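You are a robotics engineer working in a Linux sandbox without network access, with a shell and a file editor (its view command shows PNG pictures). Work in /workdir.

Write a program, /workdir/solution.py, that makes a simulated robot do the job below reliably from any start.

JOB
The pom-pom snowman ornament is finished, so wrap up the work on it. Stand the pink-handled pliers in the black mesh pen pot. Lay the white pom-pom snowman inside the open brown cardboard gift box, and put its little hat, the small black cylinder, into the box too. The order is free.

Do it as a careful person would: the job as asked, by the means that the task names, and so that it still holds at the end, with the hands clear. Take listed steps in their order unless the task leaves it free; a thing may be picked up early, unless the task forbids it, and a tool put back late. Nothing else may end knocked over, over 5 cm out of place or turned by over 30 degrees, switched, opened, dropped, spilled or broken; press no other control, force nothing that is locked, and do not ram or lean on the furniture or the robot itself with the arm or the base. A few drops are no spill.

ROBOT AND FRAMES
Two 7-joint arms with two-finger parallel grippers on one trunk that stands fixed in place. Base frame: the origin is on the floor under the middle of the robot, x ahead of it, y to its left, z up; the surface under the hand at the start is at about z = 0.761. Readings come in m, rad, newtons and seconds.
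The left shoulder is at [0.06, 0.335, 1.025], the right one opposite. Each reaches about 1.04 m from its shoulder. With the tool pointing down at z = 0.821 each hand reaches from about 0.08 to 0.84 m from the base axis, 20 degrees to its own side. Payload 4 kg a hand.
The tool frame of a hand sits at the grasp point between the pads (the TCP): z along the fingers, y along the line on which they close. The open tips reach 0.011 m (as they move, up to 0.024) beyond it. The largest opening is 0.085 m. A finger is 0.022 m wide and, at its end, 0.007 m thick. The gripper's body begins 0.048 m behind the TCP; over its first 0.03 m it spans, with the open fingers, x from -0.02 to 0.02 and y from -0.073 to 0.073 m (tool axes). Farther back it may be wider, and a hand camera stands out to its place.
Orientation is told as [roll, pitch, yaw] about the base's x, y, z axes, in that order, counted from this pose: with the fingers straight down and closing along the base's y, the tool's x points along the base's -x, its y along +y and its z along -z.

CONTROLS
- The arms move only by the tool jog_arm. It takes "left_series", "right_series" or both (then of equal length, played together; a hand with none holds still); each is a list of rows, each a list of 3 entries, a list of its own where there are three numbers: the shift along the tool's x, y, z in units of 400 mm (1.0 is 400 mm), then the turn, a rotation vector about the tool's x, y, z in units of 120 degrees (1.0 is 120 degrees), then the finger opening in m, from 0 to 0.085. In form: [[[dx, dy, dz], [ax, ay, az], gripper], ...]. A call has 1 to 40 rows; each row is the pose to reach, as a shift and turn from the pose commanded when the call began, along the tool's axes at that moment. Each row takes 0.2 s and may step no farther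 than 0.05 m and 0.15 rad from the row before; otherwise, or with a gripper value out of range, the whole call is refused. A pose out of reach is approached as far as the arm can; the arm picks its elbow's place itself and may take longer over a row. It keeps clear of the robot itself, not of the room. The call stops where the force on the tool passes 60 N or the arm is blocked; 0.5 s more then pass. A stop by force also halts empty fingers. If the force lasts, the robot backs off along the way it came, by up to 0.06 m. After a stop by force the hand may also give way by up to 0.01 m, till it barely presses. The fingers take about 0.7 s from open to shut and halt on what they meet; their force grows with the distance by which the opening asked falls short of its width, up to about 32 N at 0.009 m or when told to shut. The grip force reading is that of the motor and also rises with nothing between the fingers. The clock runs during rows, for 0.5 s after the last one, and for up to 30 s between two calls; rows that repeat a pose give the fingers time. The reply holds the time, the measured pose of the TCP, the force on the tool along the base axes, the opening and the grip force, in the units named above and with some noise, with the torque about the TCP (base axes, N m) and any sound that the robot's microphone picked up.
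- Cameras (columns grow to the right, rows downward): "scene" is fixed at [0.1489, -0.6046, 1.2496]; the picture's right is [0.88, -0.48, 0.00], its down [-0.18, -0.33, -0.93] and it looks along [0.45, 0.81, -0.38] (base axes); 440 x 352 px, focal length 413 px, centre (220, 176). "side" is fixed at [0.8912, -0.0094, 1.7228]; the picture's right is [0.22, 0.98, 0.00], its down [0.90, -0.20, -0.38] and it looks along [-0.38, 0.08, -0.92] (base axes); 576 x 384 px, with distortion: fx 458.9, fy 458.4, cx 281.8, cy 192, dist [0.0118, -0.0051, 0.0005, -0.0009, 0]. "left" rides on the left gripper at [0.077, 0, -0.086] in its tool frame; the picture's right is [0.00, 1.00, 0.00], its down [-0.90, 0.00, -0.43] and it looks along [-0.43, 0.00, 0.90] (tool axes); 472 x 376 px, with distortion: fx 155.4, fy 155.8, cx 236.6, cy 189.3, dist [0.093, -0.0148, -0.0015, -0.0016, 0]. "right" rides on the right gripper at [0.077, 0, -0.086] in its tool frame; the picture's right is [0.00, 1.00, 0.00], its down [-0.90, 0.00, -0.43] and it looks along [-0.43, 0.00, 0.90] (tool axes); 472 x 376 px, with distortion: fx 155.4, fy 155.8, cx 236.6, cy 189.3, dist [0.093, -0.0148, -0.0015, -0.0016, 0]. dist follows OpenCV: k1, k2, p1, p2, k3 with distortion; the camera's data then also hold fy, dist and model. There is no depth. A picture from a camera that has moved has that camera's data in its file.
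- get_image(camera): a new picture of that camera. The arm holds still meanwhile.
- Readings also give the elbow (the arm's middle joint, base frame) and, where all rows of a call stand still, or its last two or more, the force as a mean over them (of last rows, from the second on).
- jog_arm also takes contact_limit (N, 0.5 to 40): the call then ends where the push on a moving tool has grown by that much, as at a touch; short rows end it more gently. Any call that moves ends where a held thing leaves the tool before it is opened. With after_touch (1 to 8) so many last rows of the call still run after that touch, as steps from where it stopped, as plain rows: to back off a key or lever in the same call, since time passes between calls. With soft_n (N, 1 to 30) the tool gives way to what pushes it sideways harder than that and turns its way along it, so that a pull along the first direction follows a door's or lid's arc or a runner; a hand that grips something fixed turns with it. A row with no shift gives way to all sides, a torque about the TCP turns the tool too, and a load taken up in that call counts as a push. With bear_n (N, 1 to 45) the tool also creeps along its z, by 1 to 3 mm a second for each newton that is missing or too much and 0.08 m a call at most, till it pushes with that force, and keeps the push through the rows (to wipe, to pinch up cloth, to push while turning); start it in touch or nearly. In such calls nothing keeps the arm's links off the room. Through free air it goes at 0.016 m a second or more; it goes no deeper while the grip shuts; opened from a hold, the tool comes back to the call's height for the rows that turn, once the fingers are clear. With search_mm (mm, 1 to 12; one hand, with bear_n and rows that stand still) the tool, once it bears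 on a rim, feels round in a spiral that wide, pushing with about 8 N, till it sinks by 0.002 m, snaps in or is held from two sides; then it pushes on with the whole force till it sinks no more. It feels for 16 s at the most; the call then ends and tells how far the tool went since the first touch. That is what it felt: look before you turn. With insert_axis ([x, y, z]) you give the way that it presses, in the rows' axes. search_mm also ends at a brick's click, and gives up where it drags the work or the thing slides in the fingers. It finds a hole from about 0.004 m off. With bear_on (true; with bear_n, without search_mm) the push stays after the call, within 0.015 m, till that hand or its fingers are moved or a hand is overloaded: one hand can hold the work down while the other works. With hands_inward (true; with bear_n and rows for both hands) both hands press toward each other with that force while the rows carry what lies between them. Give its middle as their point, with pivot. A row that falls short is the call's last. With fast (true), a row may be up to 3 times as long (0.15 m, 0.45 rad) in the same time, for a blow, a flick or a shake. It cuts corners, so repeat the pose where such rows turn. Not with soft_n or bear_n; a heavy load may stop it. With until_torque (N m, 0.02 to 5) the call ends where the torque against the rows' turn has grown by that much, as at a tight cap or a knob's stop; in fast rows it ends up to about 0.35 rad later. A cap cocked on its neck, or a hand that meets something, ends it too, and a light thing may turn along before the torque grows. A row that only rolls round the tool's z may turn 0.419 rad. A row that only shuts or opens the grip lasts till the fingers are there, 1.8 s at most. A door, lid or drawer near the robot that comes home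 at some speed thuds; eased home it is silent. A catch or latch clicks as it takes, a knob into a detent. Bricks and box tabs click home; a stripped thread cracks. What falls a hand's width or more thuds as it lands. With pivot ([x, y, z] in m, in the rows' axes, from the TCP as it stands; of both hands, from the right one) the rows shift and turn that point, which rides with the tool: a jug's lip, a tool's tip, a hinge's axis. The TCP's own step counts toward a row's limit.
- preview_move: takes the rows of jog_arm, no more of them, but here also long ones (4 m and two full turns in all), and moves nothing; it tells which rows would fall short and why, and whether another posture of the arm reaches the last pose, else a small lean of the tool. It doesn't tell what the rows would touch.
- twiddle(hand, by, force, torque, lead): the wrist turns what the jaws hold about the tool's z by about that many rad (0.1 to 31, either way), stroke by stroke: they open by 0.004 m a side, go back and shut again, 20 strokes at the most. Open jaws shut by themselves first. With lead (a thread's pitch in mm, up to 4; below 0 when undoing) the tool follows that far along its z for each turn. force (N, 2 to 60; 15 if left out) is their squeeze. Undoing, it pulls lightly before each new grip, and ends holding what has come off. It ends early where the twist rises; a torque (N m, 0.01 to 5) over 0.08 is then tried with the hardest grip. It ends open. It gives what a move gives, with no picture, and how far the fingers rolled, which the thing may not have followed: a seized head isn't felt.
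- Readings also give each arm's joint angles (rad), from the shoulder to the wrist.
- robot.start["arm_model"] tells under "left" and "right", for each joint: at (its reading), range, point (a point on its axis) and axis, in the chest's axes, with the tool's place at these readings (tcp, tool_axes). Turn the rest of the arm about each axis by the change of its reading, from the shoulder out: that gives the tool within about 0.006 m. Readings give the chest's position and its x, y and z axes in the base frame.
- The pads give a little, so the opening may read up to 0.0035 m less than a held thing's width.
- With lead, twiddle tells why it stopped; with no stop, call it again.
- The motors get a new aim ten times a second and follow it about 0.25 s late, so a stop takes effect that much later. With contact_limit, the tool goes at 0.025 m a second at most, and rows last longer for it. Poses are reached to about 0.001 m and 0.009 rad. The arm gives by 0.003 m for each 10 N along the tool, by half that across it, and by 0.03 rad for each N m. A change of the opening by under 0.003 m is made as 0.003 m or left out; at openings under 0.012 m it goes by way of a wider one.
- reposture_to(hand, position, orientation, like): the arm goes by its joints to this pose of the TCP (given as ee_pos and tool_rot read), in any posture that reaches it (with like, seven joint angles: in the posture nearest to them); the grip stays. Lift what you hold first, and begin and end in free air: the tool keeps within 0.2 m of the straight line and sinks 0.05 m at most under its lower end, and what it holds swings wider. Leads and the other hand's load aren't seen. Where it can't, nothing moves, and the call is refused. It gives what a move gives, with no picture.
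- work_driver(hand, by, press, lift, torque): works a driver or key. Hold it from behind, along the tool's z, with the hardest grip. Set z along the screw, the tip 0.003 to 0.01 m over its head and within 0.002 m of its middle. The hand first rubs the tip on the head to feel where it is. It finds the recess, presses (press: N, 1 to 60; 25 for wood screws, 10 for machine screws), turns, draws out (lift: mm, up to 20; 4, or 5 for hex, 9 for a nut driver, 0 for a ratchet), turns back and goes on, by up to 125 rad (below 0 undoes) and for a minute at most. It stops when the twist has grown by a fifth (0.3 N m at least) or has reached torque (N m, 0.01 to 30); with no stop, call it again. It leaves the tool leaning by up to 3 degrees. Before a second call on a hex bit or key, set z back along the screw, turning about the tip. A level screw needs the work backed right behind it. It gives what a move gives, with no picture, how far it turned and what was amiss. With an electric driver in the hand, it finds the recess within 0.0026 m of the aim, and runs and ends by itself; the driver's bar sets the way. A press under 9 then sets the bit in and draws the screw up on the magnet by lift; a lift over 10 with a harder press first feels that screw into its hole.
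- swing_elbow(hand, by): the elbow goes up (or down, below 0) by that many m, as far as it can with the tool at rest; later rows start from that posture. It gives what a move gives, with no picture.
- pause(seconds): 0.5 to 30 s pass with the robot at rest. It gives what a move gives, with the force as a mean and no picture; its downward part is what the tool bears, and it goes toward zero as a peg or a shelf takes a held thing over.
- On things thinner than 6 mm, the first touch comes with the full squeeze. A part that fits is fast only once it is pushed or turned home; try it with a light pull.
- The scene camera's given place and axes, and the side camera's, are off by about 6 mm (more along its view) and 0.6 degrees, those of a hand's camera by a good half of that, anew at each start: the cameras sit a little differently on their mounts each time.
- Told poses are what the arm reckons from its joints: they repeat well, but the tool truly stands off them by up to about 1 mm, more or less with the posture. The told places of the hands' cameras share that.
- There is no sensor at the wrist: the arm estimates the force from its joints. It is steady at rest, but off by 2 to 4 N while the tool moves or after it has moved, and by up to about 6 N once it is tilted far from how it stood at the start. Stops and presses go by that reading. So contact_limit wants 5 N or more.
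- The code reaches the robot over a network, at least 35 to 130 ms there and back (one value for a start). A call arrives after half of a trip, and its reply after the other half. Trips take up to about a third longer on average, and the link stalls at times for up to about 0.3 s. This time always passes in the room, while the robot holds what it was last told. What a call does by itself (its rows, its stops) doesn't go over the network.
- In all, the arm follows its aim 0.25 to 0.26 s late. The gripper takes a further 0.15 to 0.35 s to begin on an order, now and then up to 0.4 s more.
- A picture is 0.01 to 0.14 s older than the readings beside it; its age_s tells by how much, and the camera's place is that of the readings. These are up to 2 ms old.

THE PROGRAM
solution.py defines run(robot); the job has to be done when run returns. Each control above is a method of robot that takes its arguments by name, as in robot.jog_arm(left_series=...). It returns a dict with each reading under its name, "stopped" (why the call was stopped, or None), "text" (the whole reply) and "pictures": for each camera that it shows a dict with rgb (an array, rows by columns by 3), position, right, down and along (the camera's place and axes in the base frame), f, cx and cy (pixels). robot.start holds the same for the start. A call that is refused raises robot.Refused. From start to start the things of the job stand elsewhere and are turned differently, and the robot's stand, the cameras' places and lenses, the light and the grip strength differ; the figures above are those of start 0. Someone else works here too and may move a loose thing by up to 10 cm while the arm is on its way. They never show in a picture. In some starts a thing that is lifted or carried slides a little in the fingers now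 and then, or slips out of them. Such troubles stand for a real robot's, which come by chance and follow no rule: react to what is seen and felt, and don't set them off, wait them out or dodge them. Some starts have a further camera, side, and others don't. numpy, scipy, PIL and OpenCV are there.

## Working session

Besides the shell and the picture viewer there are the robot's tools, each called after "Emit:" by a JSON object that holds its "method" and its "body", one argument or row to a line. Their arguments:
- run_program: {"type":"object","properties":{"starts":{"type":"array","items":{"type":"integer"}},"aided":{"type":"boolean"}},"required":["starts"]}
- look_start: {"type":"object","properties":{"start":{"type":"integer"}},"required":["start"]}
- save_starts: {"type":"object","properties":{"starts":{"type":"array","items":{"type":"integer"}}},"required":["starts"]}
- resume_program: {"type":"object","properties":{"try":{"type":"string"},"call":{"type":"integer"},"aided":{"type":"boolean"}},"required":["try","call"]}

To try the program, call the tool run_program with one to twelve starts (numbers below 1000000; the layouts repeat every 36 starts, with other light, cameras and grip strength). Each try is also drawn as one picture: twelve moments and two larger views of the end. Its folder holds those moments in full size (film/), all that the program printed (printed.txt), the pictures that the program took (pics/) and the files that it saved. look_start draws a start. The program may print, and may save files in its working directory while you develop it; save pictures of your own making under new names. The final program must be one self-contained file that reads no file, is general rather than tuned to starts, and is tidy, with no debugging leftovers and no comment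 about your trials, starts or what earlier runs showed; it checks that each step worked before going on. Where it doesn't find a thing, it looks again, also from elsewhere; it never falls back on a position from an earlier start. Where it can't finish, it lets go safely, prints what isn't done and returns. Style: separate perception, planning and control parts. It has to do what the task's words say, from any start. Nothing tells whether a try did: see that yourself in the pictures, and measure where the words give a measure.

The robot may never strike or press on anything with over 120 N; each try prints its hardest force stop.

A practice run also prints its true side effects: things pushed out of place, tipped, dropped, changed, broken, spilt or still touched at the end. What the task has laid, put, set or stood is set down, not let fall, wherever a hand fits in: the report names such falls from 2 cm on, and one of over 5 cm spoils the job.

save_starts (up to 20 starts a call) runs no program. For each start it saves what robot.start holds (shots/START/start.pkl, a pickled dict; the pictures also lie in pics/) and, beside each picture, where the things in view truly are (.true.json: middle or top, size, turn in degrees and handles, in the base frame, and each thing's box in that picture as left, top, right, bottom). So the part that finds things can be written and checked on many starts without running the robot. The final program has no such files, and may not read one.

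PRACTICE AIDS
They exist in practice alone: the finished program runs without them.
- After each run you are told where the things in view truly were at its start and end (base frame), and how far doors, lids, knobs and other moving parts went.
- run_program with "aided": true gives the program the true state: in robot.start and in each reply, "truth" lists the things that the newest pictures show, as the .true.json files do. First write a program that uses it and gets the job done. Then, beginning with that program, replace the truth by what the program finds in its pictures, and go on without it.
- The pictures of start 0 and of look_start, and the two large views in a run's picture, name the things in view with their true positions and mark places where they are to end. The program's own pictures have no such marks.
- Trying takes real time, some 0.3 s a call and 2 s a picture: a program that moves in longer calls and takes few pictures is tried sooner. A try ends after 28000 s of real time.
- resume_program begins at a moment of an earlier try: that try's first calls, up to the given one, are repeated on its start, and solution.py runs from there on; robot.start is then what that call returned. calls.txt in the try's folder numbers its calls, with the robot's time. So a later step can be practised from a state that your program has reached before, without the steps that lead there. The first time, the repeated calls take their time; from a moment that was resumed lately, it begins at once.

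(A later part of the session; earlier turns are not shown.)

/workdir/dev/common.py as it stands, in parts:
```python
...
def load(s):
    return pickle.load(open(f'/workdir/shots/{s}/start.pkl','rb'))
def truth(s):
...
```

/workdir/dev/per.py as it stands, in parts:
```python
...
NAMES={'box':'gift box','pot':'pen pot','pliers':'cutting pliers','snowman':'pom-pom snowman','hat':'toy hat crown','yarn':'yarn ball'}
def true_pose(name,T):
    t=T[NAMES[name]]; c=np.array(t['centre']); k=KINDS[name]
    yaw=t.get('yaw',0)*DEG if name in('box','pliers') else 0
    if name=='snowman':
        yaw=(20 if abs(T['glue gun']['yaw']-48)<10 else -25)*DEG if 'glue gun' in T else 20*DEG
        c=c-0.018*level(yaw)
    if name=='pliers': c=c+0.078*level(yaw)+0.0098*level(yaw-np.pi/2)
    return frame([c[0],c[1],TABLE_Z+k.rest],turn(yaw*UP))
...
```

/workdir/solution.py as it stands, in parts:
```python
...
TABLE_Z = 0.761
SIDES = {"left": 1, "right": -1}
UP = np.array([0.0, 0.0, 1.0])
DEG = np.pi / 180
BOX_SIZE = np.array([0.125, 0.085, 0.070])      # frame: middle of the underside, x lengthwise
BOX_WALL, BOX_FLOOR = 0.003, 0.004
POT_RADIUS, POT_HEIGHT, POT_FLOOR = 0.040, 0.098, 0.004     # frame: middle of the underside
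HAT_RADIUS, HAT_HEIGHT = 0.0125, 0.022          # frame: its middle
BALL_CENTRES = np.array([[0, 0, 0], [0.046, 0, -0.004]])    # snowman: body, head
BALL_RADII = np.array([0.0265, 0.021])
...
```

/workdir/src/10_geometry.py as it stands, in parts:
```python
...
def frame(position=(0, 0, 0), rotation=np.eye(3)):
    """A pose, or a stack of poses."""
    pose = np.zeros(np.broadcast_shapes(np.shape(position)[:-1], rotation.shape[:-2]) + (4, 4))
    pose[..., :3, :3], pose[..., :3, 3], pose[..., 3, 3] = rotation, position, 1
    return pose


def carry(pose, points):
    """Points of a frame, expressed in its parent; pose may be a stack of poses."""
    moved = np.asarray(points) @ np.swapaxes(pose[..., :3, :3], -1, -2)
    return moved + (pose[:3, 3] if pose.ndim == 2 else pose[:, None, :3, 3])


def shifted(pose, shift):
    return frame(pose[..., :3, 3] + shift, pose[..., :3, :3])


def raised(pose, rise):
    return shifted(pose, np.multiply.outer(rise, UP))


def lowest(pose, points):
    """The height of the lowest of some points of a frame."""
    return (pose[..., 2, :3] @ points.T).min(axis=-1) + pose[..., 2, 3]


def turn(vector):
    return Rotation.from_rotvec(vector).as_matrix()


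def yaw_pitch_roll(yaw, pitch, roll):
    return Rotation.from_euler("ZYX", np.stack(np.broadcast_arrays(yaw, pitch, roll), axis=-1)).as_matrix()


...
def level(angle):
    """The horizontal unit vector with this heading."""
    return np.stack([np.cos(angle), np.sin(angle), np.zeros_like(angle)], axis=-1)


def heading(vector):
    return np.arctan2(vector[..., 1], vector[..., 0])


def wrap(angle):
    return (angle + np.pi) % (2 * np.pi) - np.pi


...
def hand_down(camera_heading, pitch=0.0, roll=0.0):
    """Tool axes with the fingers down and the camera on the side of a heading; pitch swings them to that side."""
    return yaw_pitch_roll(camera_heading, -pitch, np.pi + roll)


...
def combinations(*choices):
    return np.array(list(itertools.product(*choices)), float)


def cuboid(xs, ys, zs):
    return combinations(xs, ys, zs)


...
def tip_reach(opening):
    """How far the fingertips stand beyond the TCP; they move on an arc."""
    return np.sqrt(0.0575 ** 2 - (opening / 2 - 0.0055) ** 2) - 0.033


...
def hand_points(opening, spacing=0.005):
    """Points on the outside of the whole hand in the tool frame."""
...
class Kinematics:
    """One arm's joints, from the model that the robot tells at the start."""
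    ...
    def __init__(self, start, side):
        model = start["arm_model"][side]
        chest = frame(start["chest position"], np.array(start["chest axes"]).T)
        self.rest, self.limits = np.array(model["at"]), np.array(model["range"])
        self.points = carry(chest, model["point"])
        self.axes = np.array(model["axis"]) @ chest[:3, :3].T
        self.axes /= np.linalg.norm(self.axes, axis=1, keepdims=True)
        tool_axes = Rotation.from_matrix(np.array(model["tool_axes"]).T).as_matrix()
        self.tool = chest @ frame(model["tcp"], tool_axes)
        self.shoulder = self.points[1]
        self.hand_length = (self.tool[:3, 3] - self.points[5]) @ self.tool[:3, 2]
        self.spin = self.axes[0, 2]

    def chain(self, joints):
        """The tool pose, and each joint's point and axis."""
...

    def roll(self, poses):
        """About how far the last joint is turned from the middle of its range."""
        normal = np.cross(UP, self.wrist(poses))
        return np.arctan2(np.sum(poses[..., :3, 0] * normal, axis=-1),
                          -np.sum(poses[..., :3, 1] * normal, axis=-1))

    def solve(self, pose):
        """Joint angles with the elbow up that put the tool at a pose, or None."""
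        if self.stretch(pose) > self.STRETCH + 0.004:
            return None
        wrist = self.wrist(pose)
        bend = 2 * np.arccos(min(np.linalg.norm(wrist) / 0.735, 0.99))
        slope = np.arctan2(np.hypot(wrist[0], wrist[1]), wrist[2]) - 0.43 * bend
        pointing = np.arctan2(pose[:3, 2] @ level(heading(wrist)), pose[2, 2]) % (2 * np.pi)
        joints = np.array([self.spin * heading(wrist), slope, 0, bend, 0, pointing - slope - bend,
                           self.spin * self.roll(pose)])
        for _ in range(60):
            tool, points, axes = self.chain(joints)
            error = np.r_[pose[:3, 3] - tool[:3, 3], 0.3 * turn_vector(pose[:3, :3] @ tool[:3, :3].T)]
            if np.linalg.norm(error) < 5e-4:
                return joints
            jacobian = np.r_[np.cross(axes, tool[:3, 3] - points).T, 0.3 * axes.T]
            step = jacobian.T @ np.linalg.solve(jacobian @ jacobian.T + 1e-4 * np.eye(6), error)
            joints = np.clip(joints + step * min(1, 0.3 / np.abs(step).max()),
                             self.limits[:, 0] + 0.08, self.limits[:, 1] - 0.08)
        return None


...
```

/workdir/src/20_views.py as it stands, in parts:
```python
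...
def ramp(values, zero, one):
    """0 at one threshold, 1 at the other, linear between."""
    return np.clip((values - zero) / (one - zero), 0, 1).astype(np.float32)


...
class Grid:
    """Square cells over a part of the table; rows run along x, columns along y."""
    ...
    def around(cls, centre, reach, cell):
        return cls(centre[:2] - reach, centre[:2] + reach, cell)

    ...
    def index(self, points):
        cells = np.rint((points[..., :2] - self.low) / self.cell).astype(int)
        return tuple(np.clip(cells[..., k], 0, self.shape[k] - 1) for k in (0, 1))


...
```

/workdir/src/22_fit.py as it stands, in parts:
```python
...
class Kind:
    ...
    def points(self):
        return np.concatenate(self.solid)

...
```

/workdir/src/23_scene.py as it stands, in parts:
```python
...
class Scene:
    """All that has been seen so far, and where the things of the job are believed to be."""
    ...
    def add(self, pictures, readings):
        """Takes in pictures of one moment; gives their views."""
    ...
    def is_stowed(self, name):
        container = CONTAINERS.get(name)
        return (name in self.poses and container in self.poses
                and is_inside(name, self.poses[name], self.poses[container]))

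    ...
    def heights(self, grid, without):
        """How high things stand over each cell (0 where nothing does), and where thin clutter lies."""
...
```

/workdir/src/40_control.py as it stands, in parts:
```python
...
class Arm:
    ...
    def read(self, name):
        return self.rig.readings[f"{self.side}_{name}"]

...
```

View /workdir/view/a.png

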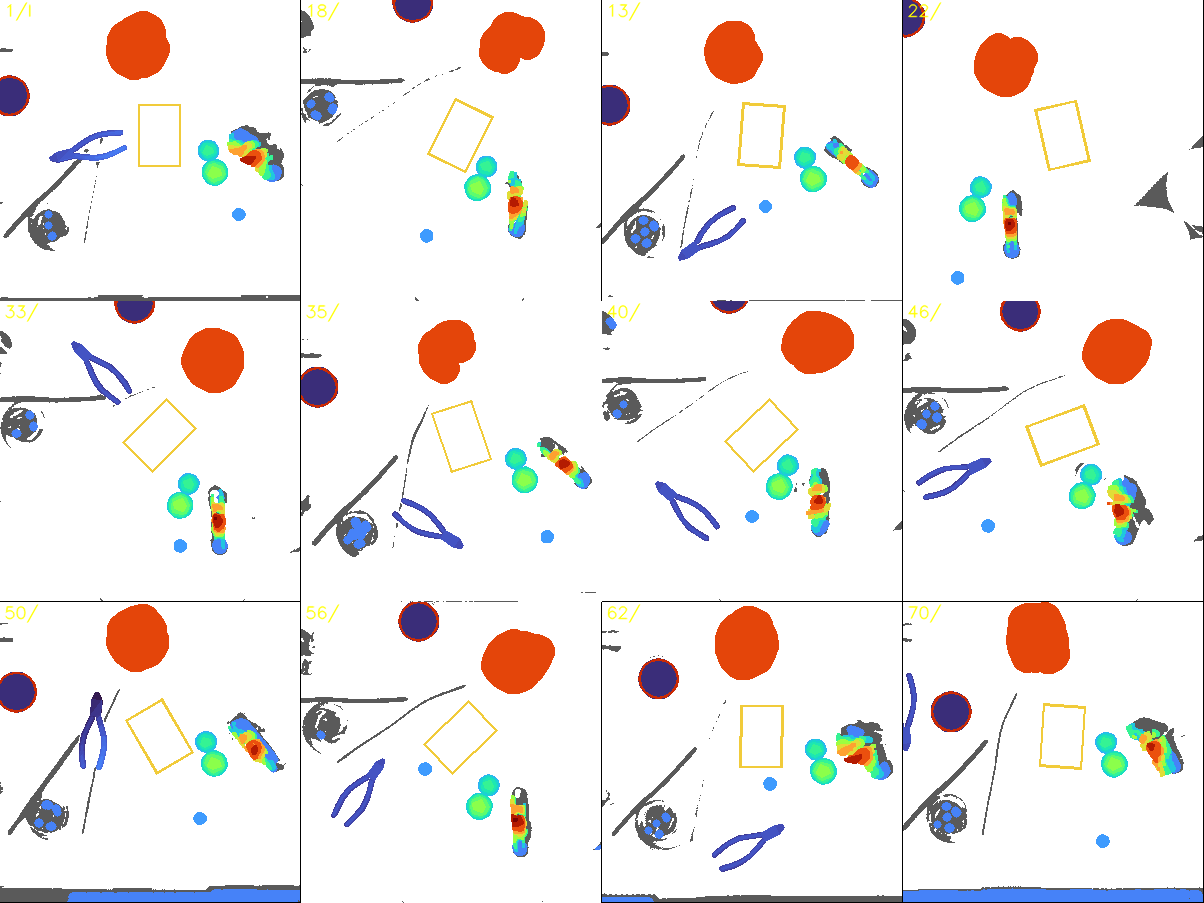

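```bash
cd /workdir && sed -i 's/return heights, hull("clutter", 0.003, 0.5) \& open_table/return heights, hull("clutter", 0.003, 0.35) \& open_table/' src/23_scene.py && cat > src/30_planning.py <<'EOF'
# ======================================================================================
# Planning
# ======================================================================================

class Terrain:
    """How much room there is around points over a part of the table."""

    STEP = 0.003
    AMPLE = 0.015

    def __init__(self, scene, centre, without=(), reach=0.20):
        self.grid = Grid.around(centre, reach, reach / 100)
        heights, self.clutter = scene.heights(self.grid, without)
        layers = [np.uint8(heights > z) for z in np.arange(TABLE_Z, SAFE_Z + 0.02, self.STEP)]
        inside, outside = ([cv2.distanceTransform(layer ^ flip, cv2.DIST_L2, 5) for layer in layers] for flip in (0, 1))
        self.rooms = np.minimum(np.subtract(outside, inside) * self.grid.cell - self.grid.cell / 2, self.AMPLE)

    def room(self, points):
        """For each set of points, their least level distance from anything that stands about as high."""
        layers = np.clip((points[..., 2] - TABLE_Z) // self.STEP - 1, 0, len(self.rooms) - 1).astype(int)
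        return self.rooms[(layers, *self.grid.index(points))].min(axis=-1)

    def crowding(self, points):
        """A cost that grows as the room shrinks."""
        room = self.room(points)
        return np.where(room > -0.002, ((self.AMPLE - room) / 0.005) ** 2, np.inf)

    def litter(self, points):
        """For each set of points, the share that lies over thin clutter."""
        return self.clutter[self.grid.index(points)].mean(axis=-1)


@dataclass(frozen=True)
class Grip:
    """One way of holding a thing: the openings, and how far the fingertips pass the point held."""
    ready: float
    shut: float
    held: float
    release: float
    depth: float
    widths: tuple       # the readings that go with a sound hold


HAT_GRIP = Grip(ready=0.048, shut=0.012, held=0.023, release=0.032, depth=0.002, widths=(0.017, 0.034))
BODY_GRIP = Grip(ready=0.066, shut=0.022, held=0.022, release=0.058, depth=0.008, widths=(0.015, 0.050))
HEAD_GRIP = Grip(ready=0.056, shut=0.016, held=0.016, release=0.048, depth=0.007, widths=(0.010, 0.042))
PLIERS_GRIP = Grip(ready=0.070, shut=0.036, held=0.052, release=0.072, depth=0.0045, widths=(0.042, 0.060))


@dataclass
class Grasp:
    side: str
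    grip: Grip
    in_hand: np.ndarray     # the thing's pose in the tool frame

    def tool(self, pose):
        """The tool pose that goes with a pose of the thing."""
        return pose @ np.linalg.inv(self.in_hand)


def fingertips(opening):
    half = opening / 2
    return cuboid((-0.011, 0.011), (-half - 0.007, -half, half, half + 0.007), (tip_reach(opening),))


def off_the_table(tools, grip):
    """Tool poses, raised as far as the fingertips need to clear the table."""
    tips = np.r_[fingertips(grip.ready), fingertips(grip.held)]
    return raised(tools, np.maximum(TABLE_Z + 0.0015 - lowest(tools, tips), 0))


def pinch(points, rotations, grip):
    """Tool poses that have points between the pads."""
    return off_the_table(frame(points, rotations) @ frame((grip.depth - tip_reach(grip.held)) * UP), grip)


def hat_grasps(pose):
    yaw, pitch, roll = combinations(np.arange(0, 360, 15), np.arange(-48, 49, 8), (-8, 0, 8)).T * DEG
    yield (HAT_GRIP, pinch(pose[:3, 3], hand_down(yaw, pitch, roll), HAT_GRIP),
           (pitch / (25 * DEG)) ** 2 + (roll / (6 * DEG)) ** 2)


def snowman_grasps(pose):
    for grip, centre, widest, cost in zip((BODY_GRIP, HEAD_GRIP), carry(pose, BALL_CENTRES), (40, 30), (0, 5)):
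        way, skew, pitch, roll = combinations((0, 180), np.arange(-widest, widest + 1, 10),
                                              np.arange(-48, 49, 8), (-20, -10, 0, 10, 20)).T * DEG
        yield (grip, pinch(centre, hand_down(heading(pose[:3, 0]) + way + skew, pitch, roll), grip),
               cost + (skew / (35 * DEG)) ** 2 + (pitch / (25 * DEG)) ** 2 + (roll / (15 * DEG)) ** 2)


def pliers_grasps(pose):
    """Across both handles, with the camera on the side away from the jaws."""
    along, skew, pitch = combinations(np.arange(95, 136, 5), (-8, 0, 8), np.arange(-35, 36, 7)).T
    along, skew, pitch = along / 1000, skew * DEG, pitch * DEG
    if pose[2, 2] < 0:
        pose = pose @ frame(rotation=turn([np.pi, 0, 0]))
    rotations = pose[:3, :3] @ hand_down(np.pi + skew, pitch)
    tools = pinch(carry(pose, np.outer(-along, [1, 0, 0])), rotations, PLIERS_GRIP)
    contact = along - 0.018 * pitch
    yield (PLIERS_GRIP, tools, ((contact - 0.113) / 0.012) ** 2 + (skew / (6 * DEG)) ** 2
           + (pitch / (20 * DEG)) ** 2 + (pitch / (28 * DEG)) ** 6)


GRASPS = {"hat": hat_grasps, "snowman": snowman_grasps, "pliers": pliers_grasps}


def strain(model, tools, rise=0.075):
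    """A cost for poses near the arm's limits, with room to come down onto them."""
    stretch = np.maximum(model.stretch(tools), model.stretch(raised(tools, rise)))
    roll = np.abs(model.roll(tools))
    crossing = -np.sign(model.shoulder[1]) * tools[..., 1, 3]
    cost = ramp(stretch, 0.69, 0.73) + 3 * ramp(stretch, 0.38, 0.27) + ramp(roll, 2.3, 3.0) + 4 * ramp(crossing, 0.0, 0.5)
    return np.where((stretch < model.STRETCH) & (stretch > 0.27) & (roll < 2.95), cost, np.inf)


def pick_costs(terrain, tools, grip):
    """How near the hand comes to other things on the way in and while it shuts."""
    swept = np.concatenate([hand_points(opening, 0.007) for opening in np.linspace(grip.ready, grip.held, 3)])
    span = np.linspace(grip.held / 2, grip.ready / 2 + 0.007, 8)
    floor = cuboid(np.linspace(-0.012, 0.012, 9), np.r_[-span, span], (tip_reach(grip.held),))
    low_tips = lowest(tools, fingertips(grip.held)) < TABLE_Z + 0.008
    return terrain.crowding(carry(tools, swept)) + 25 * low_tips * terrain.litter(carry(tools, floor))


def cheapest_reachable(model, tools, costs):
    """The cost and pose of the best of some poses for which the arm has a posture."""
    for k in np.argsort(costs)[:12]:
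        if np.isfinite(costs[k]) and model.solve(tools[k]) is not None:
            return costs[k], tools[k]
    return np.inf, None


class BoxSetDowns:
    """Ways to set the hat or the snowman down on the floor of the box."""

    INNER = BOX_SIZE[:2] / 2 - BOX_WALL
    MARGIN = 0.005

    def __init__(self, scene, name):
        self.name, self.box = name, scene.poses["box"]
        self.terrain = Terrain(scene, self.box[:3, 3], without=(name, "box"))
        self.neighbour = next((carry(np.linalg.inv(self.box) @ scene.poses[other], KINDS[other].points)
                               for other in ("hat", "snowman") if other != name and scene.is_stowed(other)), None)
        rolls = (-14, -7, 0, 7, 14) if name == "hat" else (-30, -20, -10, 0, 10, 20, 30)
        yaw, pitch, roll = combinations(np.arange(0, 360, 10), (-14, -7, 0, 7, 14), rolls).T * DEG
        poses = frame(rotation=yaw_pitch_roll(yaw, pitch, roll))
        self.poses = raised(poses, BOX_FLOOR + 0.001 - lowest(poses, KINDS[name].points))
        self.tilt_costs = (pitch / (12 * DEG)) ** 2 + (roll / (max(rolls) * DEG)) ** 2

    def _bounds(self, points):
        """Between which places a set of points can be shifted in the box without touching a wall."""
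        deep = (points[..., 2] < BOX_SIZE[2] + 0.002)[..., None]
        return (-self.INNER - np.where(deep, points[..., :2], np.inf).min(axis=1),
                self.INNER - np.where(deep, points[..., :2], -np.inf).max(axis=1))

    def _place_costs(self, poses):
        """The hat goes toward a corner, so that the snowman finds room beside it."""
        if self.name == "hat":
            centres, radii = poses[:, None, :3, 3], HAT_RADIUS
            costs = (self.INNER - HAT_RADIUS - np.abs(centres[:, 0, :2])) @ [1 / 0.02, 1 / 0.003]
        else:
            centres, radii, costs = carry(poses, BALL_CENTRES), BALL_RADII, 0
        if self.neighbour is None:
            return costs + np.zeros(len(poses))
        outline = cv2.convexHull(np.float32(self.neighbour[:, :2]))[::2, 0]
        gaps = np.linalg.norm(centres[:, :, None, :2] - outline, axis=-1).min(axis=-1) - radii
        return costs + np.maximum(0.002 - gaps, 0).sum(axis=-1) / 0.0015

    def best(self, model, grasp):
        tools = grasp.tool(self.poses)
        rough = raised(self.box @ tools, 0.0)
        near = np.minimum(model.stretch(rough) - model.STRETCH < 0.03, np.abs(model.roll(rough)) < 3.0)
        drops = (0.0, 0.005, 0.010)
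        poses = np.concatenate([raised(self.poses[near], drop) for drop in drops])
        costs = np.concatenate([self.tilt_costs[near] + (drop / 0.007) ** 2 for drop in drops])
        hand = hand_points(grasp.grip.release, 0.012)
        outline = np.r_[carry(np.linalg.inv(grasp.in_hand), hand), KINDS[self.name].points[::2]]
        low, high = self._bounds(carry(np.float32(poses), np.float32(outline)))
        slack = np.minimum((high - low) / 2, self.MARGIN)
        costs += (((self.MARGIN - slack) / 0.002) ** 2).sum(axis=1)
        keep = [k for k in np.argsort(costs)[:400] if slack[k].min() > -0.001]
        if not keep:
            return np.inf, None
        shares = combinations((0.5, 0, 1), (0.5, 0, 1))[:, None]
        spots = (low + slack)[keep] * (1 - shares) + (high - slack)[keep] * shares
        poses = shifted(poses[keep], np.dstack([spots, np.zeros(spots.shape[:2])])).reshape(-1, 4, 4)
        tools = self.box @ grasp.tool(poses)
        costs = (costs[keep] + 0.2 * np.abs(shares - 0.5).sum(axis=-1)).ravel()
        costs += self._place_costs(poses) + strain(model, tools)
        keep = np.argsort(costs)[:150]
        return cheapest_reachable(model, tools[keep], costs[keep] + self.terrain.crowding(carry(tools[keep], hand)))


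class PotSetDowns:
    """Ways to stand the pliers in the pot: jaws on its floor, handles leaning a little away from the hand."""

    def __init__(self, scene, name):
        pot = scene.poses["pot"][:3, 3]
        self.terrain = Terrain(scene, pot, without=(name,), reach=0.36)
        toward, slant, drop = combinations(np.arange(0, 360, 10) * DEG, np.array([0, 6, 11]) * DEG,
                                           (0.0, 0.005, 0.010)).T
        self.poses = frame(pot + np.outer(POT_FLOOR + 0.001 + drop, UP),
                           yaw_pitch_roll(toward + np.pi, np.pi / 2 - slant, 0))
        self.costs = ((slant - 6 * DEG) / (5 * DEG)) ** 2 + (drop / 0.006) ** 2

    def best(self, model, grasp):
        pose_flip = frame(rotation=turn([np.pi * (grasp.in_hand[2, 2] > 0), 0, 0]))
        tools = grasp.tool(self.poses @ pose_flip)
        sideways = wrap(heading(tools[:, :3, 2]) - heading(tools[:, :3, 3] - model.shoulder))
        costs = self.costs + (sideways / (45 * DEG)) ** 2 + strain(model, tools, rise=0.12)
        costs += self.terrain.crowding(carry(tools, hand_points(grasp.grip.release, 0.007)))
        return cheapest_reachable(model, tools, costs)


SET_DOWNS = {"box": BoxSetDowns, "pot": PotSetDowns}


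def plan_grasp(scene, name, sides, set_downs):
    """The grasp that is best for picking a thing up and setting it down again, or None."""
    pose = scene.poses[name]
    terrain = Terrain(scene, carry(pose, KINDS[name].middle), without=(name,))
    options = []
    for grip, tools, costs in GRASPS[name](pose):
        costs = costs + pick_costs(terrain, tools, grip)
        for side in sides:
            totals = costs + strain(scene.models[side], tools)
            options += [(totals[k], side, grip, tools[k]) for k in np.flatnonzero(np.isfinite(totals))]
    best, best_cost, easiest, tried = None, np.inf, np.inf, set()
    for cost, side, grip, tool in sorted(options, key=lambda option: option[0]):
        grasp = Grasp(side, grip, np.linalg.inv(tool) @ pose)
        alike = (side, grip, *grasp.in_hand[:3, 2:].round(3).ravel() + 0.0)
        if best and (cost + easiest > best_cost + 1.5 or len(tried) > 30):
            break
        if alike in tried or scene.models[side].solve(tool) is None:
            continue
        tried.add(alike)
        set_down_cost = set_downs.best(scene.models[side], grasp)[0]
        easiest = min(easiest, set_down_cost)
        if cost + set_down_cost < best_cost:
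            best, best_cost = grasp, cost + set_down_cost
            best.info = cost, set_down_cost, len(tried)
    return best


EOF
cat > dev/plantest.py <<'EOF'
exec(open('/workdir/dev/per.py').read())
from multiprocessing import Pool
cv2.setNumThreads(1)
def tilt(t): return np.arccos(-t[2,2])/DEG
def one(s):
    st=common.load(s); T=common.truth(s); out=[]
    sc=Scene(st['pictures'],{k:Kinematics(st,k) for k in SIDES}); sc.add(st['pictures'],st)
    for n in KINDS:
        if NAMES[n] in T: sc.poses[n]=true_pose(n,T)
    for n in CONTAINERS:
        if n not in sc.poses or CONTAINERS[n] not in sc.poses: out.append(n[:3]+' unseen'); continue
        t=time.time(); sd=SET_DOWNS[CONTAINERS[n]](sc,n); g=plan_grasp(sc,n,list(SIDES),sd)
        if g is None: out.append(n[:3]+' NONE'); continue
        c,tool=sd.best(sc.models[g.side],g); pick=g.tool(sc.poses[n]); sc.poses[n]=tool@g.in_hand
        loc=np.linalg.inv(sc.poses[CONTAINERS[n]])@sc.poses[n]
        out.append('%s %s%s %.1f+%.1f t%.0f/%.0f (%d,%d,%d) %.0fs'%(n[:3],g.side[0],'H'*(g.grip==HEAD_GRIP),*g.info[:2],tilt(pick),tilt(tool),*(1e3*loc[:3,3]),time.time()-t))
    return '%2d '%s+' | '.join(out)
for r in Pool(2).imap(one,[int(a) for a in sys.argv[1:]] or range(36)): print(r,flush=True)
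EOF
OMP_NUM_THREADS=1 python dev/plantest.py
```

```text
 0 hat r 0.1+4.2 t8/13 (11,21,17) 2s | sno r 0.7+7.9 t0/14 (-1,-11,46) 4s | pli l 0.0+0.0 t0/84 (0,0,5) 1s
 1 hat r 0.1+4.5 t8/15 (-16,-21,17) 2s | sno r 1.2+7.2 t10/9 (1,11,41) 3s | pli l 1.5+0.0 t7/91 (0,0,5) 1s
 2 hat r 0.1+4.4 t8/15 (-8,21,17) 2s | sno r 0.7+16.7 t0/0 (1,-12,41) 4s | pli l 0.2+0.0 t0/84 (0,0,5) 1s
 3 hat r 0.1+4.2 t8/15 (16,-21,17) 2s | sno r 1.6+8.7 t19/29 (0,11,51) 6s | pli l 3.3+0.0 t7/77 (0,0,5) 1s
 4 hat r 0.1+4.2 t8/13 (-11,21,17) 2s | sno r 1.8+7.4 t10/2 (14,0,41) 4s | pli l 7.4+0.3 t7/77 (0,0,5) 1s
 5 hat r 0.8+4.0 t16/19 (-12,21,17) 2s | sno r 1.0+12.7 t13/18 (16,4,46) 4s | pli r 1.2+0.5 t7/77 (0,0,5) 1s
 6 hat r 1.3+3.9 t16/16 (13,21,17) 2s | sno r 0.5+9.0 t8/7 (-5,-13,41) 4s | pli l 0.0+0.0 t0/84 (0,0,5) 1s
 7 hat r 0.8+4.3 t16/16 (-13,-21,17) 2s | sno r 1.7+8.1 t19/6 (4,13,41) 4s | pli l 0.0+0.0 t0/84 (0,0,5) 1s
 8 hat r 0.1+4.4 t8/14 (15,21,17) 2s | sno r 0.7+7.3 t0/14 (-1,-11,46) 3s | pli l 3.6+0.0 t7/77 (0,0,5) 1s
 9 hat r 0.1+4.2 t8/15 (16,21,17) 3s | sno r 0.7+5.6 t0/14 (-16,1,46) 5s | pli l 7.5+0.0 t0/84 (0,0,5) 1s
10 hat r 1.0+3.9 t16/17 (12,21,17) 2s | sno r 1.8+8.1 t10/11 (-11,0,41) 4s | pli l 0.0+0.0 t0/84 (0,0,5) 1s
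11 hat r 0.6+4.3 t16/17 (12,21,17) 1s | sno r 0.7+7.5 t0/14 (-1,-11,46) 3s | pli l 0.3+0.0 t0/84 (0,0,5) 1s
12 hat r 0.4+3.9 t16/17 (-12,-21,17) 2s | sno r 0.4+7.6 t8/10 (4,13,41) 5s | pli l 3.8+0.1 t0/84 (0,0,5) 1s
13 hat l 0.1+4.2 t8/13 (11,21,17) 2s | sno l 1.3+7.2 t13/5 (-1,-11,41) 5s | pli l 0.0+0.0 t0/84 (0,0,5) 1s
14 hat r 0.4+4.2 t8/14 (14,-21,17) 2s | sno r 1.6+8.1 t19/17 (1,12,41) 4s | pli l 7.9+0.0 t7/91 (0,0,5) 0s
15 hat r 0.1+4.1 t8/14 (12,21,17) 2s | sno r 0.7+7.6 t0/7 (-15,0,41) 4s | pli l 1.8+0.0 t0/84 (0,0,5) 1s
16 hat r 0.4+4.0 t16/19 (12,-21,17) 2s | sno r 1.2+10.6 t19/26 (-17,-5,46) 4s | pli l 0.3+0.2 t7/77 (0,0,5) 1s
17 hat r 0.4+3.9 t16/17 (12,21,17) 2s | sno r 0.7+10.0 t0/17 (-1,-11,51) 4s | pli l 0.0+0.1 t0/84 (0,0,5) 1s
18 hat r 0.4+3.9 t16/17 (-12,-21,17) 2s | sno r 2.4+14.1 t13/3 (3,9,35) 3s | pli l 1.4+2.0 t14/98 (0,0,10) 1s
19 hat r 0.5+4.2 t8/13 (11,-21,17) 2s | sno r 2.1+7.4 t19/23 (-19,0,51) 4s | pli l 0.0+0.0 t0/84 (0,0,5) 1s
20 hat r 0.3+4.2 t8/13 (-11,21,17) 2s | sno r 1.2+13.3 t13/18 (16,4,46) 5s | pli r 0.9+0.0 t0/84 (0,0,5) 1s
21 hat l 0.1+4.1 t8/13 (-11,21,17) 1s | sno l 1.7+7.8 t16/5 (-5,-13,30) 5s | pli l 0.1+0.0 t0/84 (0,0,5) 1s
22 hat r 0.4+3.9 t16/17 (-12,-21,17) 2s | sno r 0.7+6.2 t0/17 (0,11,41) 4s | pli l 2.2+0.7 t21/63 (0,0,10) 0s
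23 hat l 0.6+4.3 t8/16 (16,-21,17) 1s | sno l 1.6+7.1 t19/28 (0,11,46) 5s | pli l 4.5+0.8 t21/105 (0,0,10) 1s
24 hat l 0.1+4.8 t8/14 (12,-21,17) 3s | sno r 2.5+9.8 t20/20 (0,11,51) 5s | pli r 0.0+1.7 t0/84 (0,0,5) 1s
25 hat r 0.7+4.2 t8/13 (-11,-21,17) 2s | sno r 0.7+7.4 t0/7 (0,11,41) 4s | pli l 0.7+0.0 t0/84 (0,0,5) 1s
26 hat r 0.4+4.0 t16/19 (12,21,17) 1s | sno r 0.7+7.9 t0/14 (-1,-11,46) 3s | pli l 0.6+0.0 t0/84 (0,0,5) 1s
27 hat l 0.4+3.9 t16/17 (-12,-21,17) 2s | sno l 0.7+6.2 t0/17 (0,11,41) 5s | pli l 1.0+0.0 t7/77 (0,0,5) 1s
28 hat r 0.3+4.1 t8/13 (-11,-21,17) 2s | sno r 0.7+7.8 t0/7 (0,11,41) 4s | pli l 0.0+0.0 t0/84 (0,0,5) 1s
29 hat l 0.7+4.1 t8/14 (12,-21,17) 1s | sno l 1.2+7.3 t10/2 (-14,0,41) 5s | pli l 2.7+0.1 t14/70 (0,0,5) 1s
30 hat r 0.1+4.2 t8/13 (11,21,17) 2s | sno r 0.7+7.9 t0/14 (-1,-11,46) 4s | pli l 7.2+0.0 t7/91 (0,0,5) 1s
31 hat r 0.1+4.1 t8/13 (11,21,17) 1s | sno r 1.8+9.8 t19/6 (-5,-13,41) 5s | pli l 0.3+0.5 t0/84 (0,0,5) 1s
32 hat r 0.5+4.0 t16/16 (13,-21,17) 2s | sno r 0.7+14.6 t0/7 (8,0,41) 5s | pli r 0.6+0.0 t0/84 (0,0,5) 1s
33 hat r 0.4+3.9 t16/17 (-12,21,17) 2s | sno r 1.2+11.5 t19/26 (22,0,51) 4s | pli NONE
34 hat r 0.4+3.9 t16/17 (-12,-21,17) 2s | sno r 1.6+8.7 t19/5 (12,0,41) 4s | pli l 12.1+0.0 t14/98 (0,0,5) 0s
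35 hat l 0.4+4.1 t16/16 (-2,-22,16) 2s | sno l 1.2+6.8 t8/20 (-2,11,36) 5s | pli l 0.0+0.0 t0/84 (0,0,5) 1s
```

```bash
cd /workdir && python - <<'EOF'
p='src/10_geometry.py'; s=open(p).read()
old=s[s.index('    def roll(self, poses):'):s.index('    def solve(self, pose):')]
s=s.replace(old,'''    def wrist_angles(self, poses):
        """The last three joints' angles when the elbow stands straight over the line from shoulder to wrist."""
        wrist = self.wrist(poses)
        stretch = np.linalg.norm(wrist, axis=-1, keepdims=True)
        dip = np.arccos(np.clip((self.forearm ** 2 + stretch ** 2 - self.upper_arm ** 2)
                                / (2 * self.forearm * stretch), -1, 1))
        normal = level(heading(wrist) + np.pi / 2)
        forearm = (np.cos(dip) * wrist + np.sin(dip) * np.cross(normal, wrist)) / stretch
        hinge = np.cross(forearm, poses[..., :3, 2])
        hinge *= np.where(dot(hinge, normal) < 0, -1, 1)[..., None] / np.linalg.norm(hinge, axis=-1, keepdims=True)
        return (np.arctan2(dot(np.cross(normal, hinge), forearm), dot(normal, hinge)),
                np.arctan2(dot(np.cross(forearm, poses[..., :3, 2]), hinge), dot(forearm, poses[..., :3, 2])),
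                np.arctan2(dot(poses[..., :3, 0], hinge), -dot(poses[..., :3, 1], hinge)))

''')
old=s[s.index('        bend = 2 * np.arccos'):s.index('        for _ in range(60):')]
s=s.replace(old,'''        bend = 2 * np.arccos(min(np.linalg.norm(wrist) / (self.upper_arm + self.forearm), 0.99))
        slope = np.arctan2(np.hypot(wrist[0], wrist[1]), wrist[2]) - 0.43 * bend
        twist, flex, roll = self.wrist_angles(pose)
        joints = np.array([self.spin * heading(wrist), slope, 0, bend, self.spin * twist, flex, self.spin * roll])
''')
s=s.replace('''        self.spin = self.axes[0, 2]
''','''        self.upper_arm, self.forearm = np.linalg.norm(np.diff(self.points[1::2], axis=0), axis=1)
        self.spin = self.axes[0, 2]
''').replace('''def wrap(angle):''','''def dot(a, b):
    return np.sum(a * b, axis=-1)


def wrap(angle):''')
open(p,'w').write(s)
EOF
cat > dev/t3.py <<'EOF'
exec(open('/workdir/dev/per.py').read())
np.set_printoptions(precision=3)
st=common.load(0); m=Kinematics(st,'left'); print(m.upper_arm,m.forearm,m.spin,m.limits.T)
rng=np.random.default_rng(0)
for _ in range(6):
    q=np.array([rng.uniform(-.5,.5),rng.uniform(.3,1),0,rng.uniform(.6,1.6),rng.uniform(-1.2,1.2),rng.uniform(-1.5,1.9),rng.uniform(-3,3)])
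    p=m.chain(q)[0]; print(q[4:],np.array(m.wrist_angles(p))*[m.spin,1,m.spin],m.solve(p)-q)
EOF
python dev/t3.py
```

```text
0.42074986706251966 0.3144448026878187 -1.0 [[-3.054 -2.199 -3.054  0.035 -3.054 -2.042 -3.054]
 [ 3.054  2.199  3.054  2.531  3.054  2.042  3.054]]
[-1.16   1.265  2.477] [1.152 1.255 2.469] [-0.324  0.134 -1.07  -0.023  0.862 -0.192 -0.224]
[ 1.044  1.274 -2.984] [-1.041  1.283 -2.988] [ 0.355  0.088  0.784  0.021 -0.616 -0.256  0.31 ]
[-0.778  1.435  0.249] [0.778 1.427 0.237] [-0.203  0.018 -0.302 -0.007  0.103 -0.061 -0.067]
[-0.902  0.78   0.883] [0.893 0.769 0.876] [-0.238  0.083 -0.801 -0.018  0.805 -0.108 -0.283]
[1.154 0.831 0.903] [-1.15   0.841  0.897] [ 0.391  0.052  0.622  0.017 -0.427 -0.246  0.276]
[ 0.532  0.286 -1.139] [-0.566  0.294 -1.171] [ 0.142  0.003  0.356  0.012 -0.586 -0.025  0.374]
```

```bash
cd /workdir && python - <<'EOF'
p='src/10_geometry.py'; s=open(p).read()
s=s.replace("0, bend, self.spin * twist, flex","0, bend, -self.spin * twist, flex"); open(p,'w').write(s)
p='src/30_planning.py'; s=open(p).read()
old=s[s.index('def strain('):s.index('def pick_costs')]
s=s.replace(old,'''def strain(model, tools, rise=0.075):
    """A cost for poses near the arm's limits, on the whole way down onto them."""
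    crossing = -np.sign(model.shoulder[1]) * tools[..., 1, 3]
    costs = []
    for poses in (tools, raised(tools, rise)):
        stretch = model.stretch(poses)
        twist, flex, roll = np.abs(model.wrist_angles(poses))
        cost = (ramp(stretch, 0.69, 0.73) + 3 * ramp(stretch, 0.38, 0.27) + ramp(roll, 2.3, 3.0)
                + 4 * ramp(twist, 0.9, 1.5) + 4 * ramp(crossing, 0.0, 0.5))
        costs.append(np.where((stretch < model.STRETCH) & (stretch > 0.27) & (roll < 2.95) & (flex < 1.95), cost, np.inf))
    return np.maximum(*costs)


''')
old=s[s.index('def pliers_grasps('):s.index('GRASPS = ')]
s=s.replace(old,'''def pliers_grasps(pose):
    """Across both handles, best with the camera on the side away from the jaws."""
    along, way, skew, slope = combinations(np.arange(0.095, 0.136, 0.005), (1, -1), np.array([-8, 0, 8]) * DEG,
                                           np.arange(-35, 36, 7) * DEG).T
    face_up = pose @ frame(rotation=turn([np.pi * (pose[2, 2] < 0), 0, 0]))
    rotations = face_up[:3, :3] @ hand_down(np.arccos(-way) + skew, -way * slope)
    contact = along + 0.018 * slope
    yield (PLIERS_GRIP, pinch(carry(pose, np.outer(-along, [1, 0, 0])), rotations, PLIERS_GRIP),
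           ((contact - 0.113) / 0.012) ** 2 + (skew / (6 * DEG)) ** 2 + 4 * (way < 0)
           + (slope / (20 * DEG)) ** 2 + (slope / (30 * DEG)) ** 6)


''')
s=s.replace('''        tools = grasp.tool(self.poses)
        rough = raised(self.box @ tools, 0.0)
        near = np.minimum(model.stretch(rough) - model.STRETCH < 0.03, np.abs(model.roll(rough)) < 3.0)
        drops = (0.0, 0.005, 0.010)
        poses = np.concatenate([raised(self.poses[near], drop) for drop in drops])
        costs = np.concatenate([self.tilt_costs[near] + (drop / 0.007) ** 2 for drop in drops])
''','''        near = model.stretch(self.box @ grasp.tool(self.poses)) < model.STRETCH + 0.02
        poses, costs = self.poses[near], self.costs[near]
''').replace('''        poses = frame(rotation=yaw_pitch_roll(yaw, pitch, roll))
        self.poses = raised(poses, BOX_FLOOR + 0.001 - lowest(poses, KINDS[name].points))
        self.tilt_costs = (pitch / (12 * DEG)) ** 2 + (roll / (max(rolls) * DEG)) ** 2
''','''        poses = frame(rotation=yaw_pitch_roll(yaw, pitch, roll))
        poses = raised(poses, BOX_FLOOR + 0.001 + gap - lowest(poses, kind.points))
        fall = carry(poses, kind.points.mean(axis=0, keepdims=True))[:, 0, 2] - BOX_FLOOR - kind.rest
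        costs = (fall / 0.008) ** 2 + (pitch / (20 * DEG)) ** 2 + (roll / (max(rolls) * DEG)) ** 2
        self.poses, self.costs = poses[fall < self.FALL], costs[fall < self.FALL]
''').replace('''        yaw, pitch, roll = combinations(np.arange(0, 360, 10), (-14, -7, 0, 7, 14), rolls).T * DEG
''','''        yaw, pitch, roll, gap = (combinations(np.arange(0, 360, 10), (-14, -7, 0, 7, 14), rolls, (0, 4, 8, 11))
                                 * [DEG, DEG, DEG, 0.001]).T
''').replace('''        self.name, self.box = name, scene.poses["box"]
''','''        self.name, self.box, kind = name, scene.poses["box"], KINDS[name]
''').replace("    MARGIN = 0.005\n","    MARGIN = 0.005\n    FALL = 0.013        # the most that a thing may sink when it is let go\n").replace("[:400] if slack","[:600] if slack").replace("sum(axis=-1) / 0.0015","sum(axis=-1) / 0.003")
open(p,'w').write(s)
p='dev/plantest.py'; s=open(p).read()
s=s.replace("t%.0f/%.0f (%d,%d,%d) %.0fs'","t%.0f/%.0f (%d,%d,%d) %.0fs'").replace("'H'*(g.grip==HEAD_GRIP)","'H'*(g.grip==HEAD_GRIP)+'F'*int(n=='pliers' and g.in_hand[0,0]>0)")
open(p,'w').write(s)
EOF
OMP_NUM_THREADS=1 python dev/plantest.py 0 2 5 14 16 18 22 23 24 32 33 34
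```

```text
 0 hat r 0.1+4.1 t8/13 (11,21,17) 2s | sno r 0.7+5.1 t0/0 (-14,0,39) 4s | pli l 0.0+0.0 t0/84 (0,0,5) 1s
 2 hat r 0.1+4.1 t8/18 (19,21,18) 2s | sno r 0.7+4.0 t0/0 (-14,0,42) 4s | pli l 0.2+0.0 t0/84 (0,0,5) 1s
 5 hat r 0.8+3.9 t16/19 (-12,21,17) 2s | sno r 0.7+8.6 t0/0 (-14,0,39) 4s | pli r 1.2+0.5 t7/77 (0,0,5) 1s
14 hat r 0.4+4.2 t8/14 (14,-21,17) 2s | sno r 1.6+4.8 t19/24 (12,8,41) 4s | pli l 7.9+0.0 t7/91 (0,0,5) 0s
16 hat r 0.1+4.1 t8/15 (-16,-21,17) 1s | sno r 0.7+4.0 t0/0 (14,0,42) 5s | pli l 0.3+0.2 t7/77 (0,0,5) 1s
18 hat r 0.4+3.9 t16/17 (-12,-21,17) 2s | sno r 2.4+7.7 t13/3 (3,9,34) 3s | pli l 1.4+2.0 t14/98 (0,0,10) 1s
22 hat r 0.4+3.8 t16/17 (-12,21,17) 2s | sno r 0.7+7.8 t0/0 (-14,0,38) 5s | pli l 1.8+0.7 t14/70 (0,0,10) 0s
23 hat l 0.6+4.2 t8/16 (-16,21,17) 1s | sno l 2.2+4.7 t24/13 (-11,-9,30) 6s | pli l 6.1+1.6 t21/63 (0,0,10) 1s
24 hat l 0.1+4.7 t8/14 (12,-21,17) 2s | sno r 1.3+6.4 t0/12 (-8,7,40) 5s | pli r 0.0+1.7 t0/84 (0,0,5) 1s
32 hat r 1.1+4.0 t16/21 (22,-21,18) 2s | sno r 0.7+6.6 t0/14 (-11,5,41) 6s | pli r 0.6+0.0 t0/84 (0,0,5) 1s
33 hat r 0.4+3.9 t16/17 (-12,21,17) 2s | sno r 0.7+8.0 t0/0 (-14,0,39) 5s | pli rF 9.9+2.0 t28/56 (0,0,10) 1s
34 hat r 0.1+4.2 t8/16 (-16,-21,17) 2s | sno r 1.9+4.1 t13/3 (11,0,41) 4s | pli l 12.1+0.0 t14/98 (0,0,5) 0s
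```

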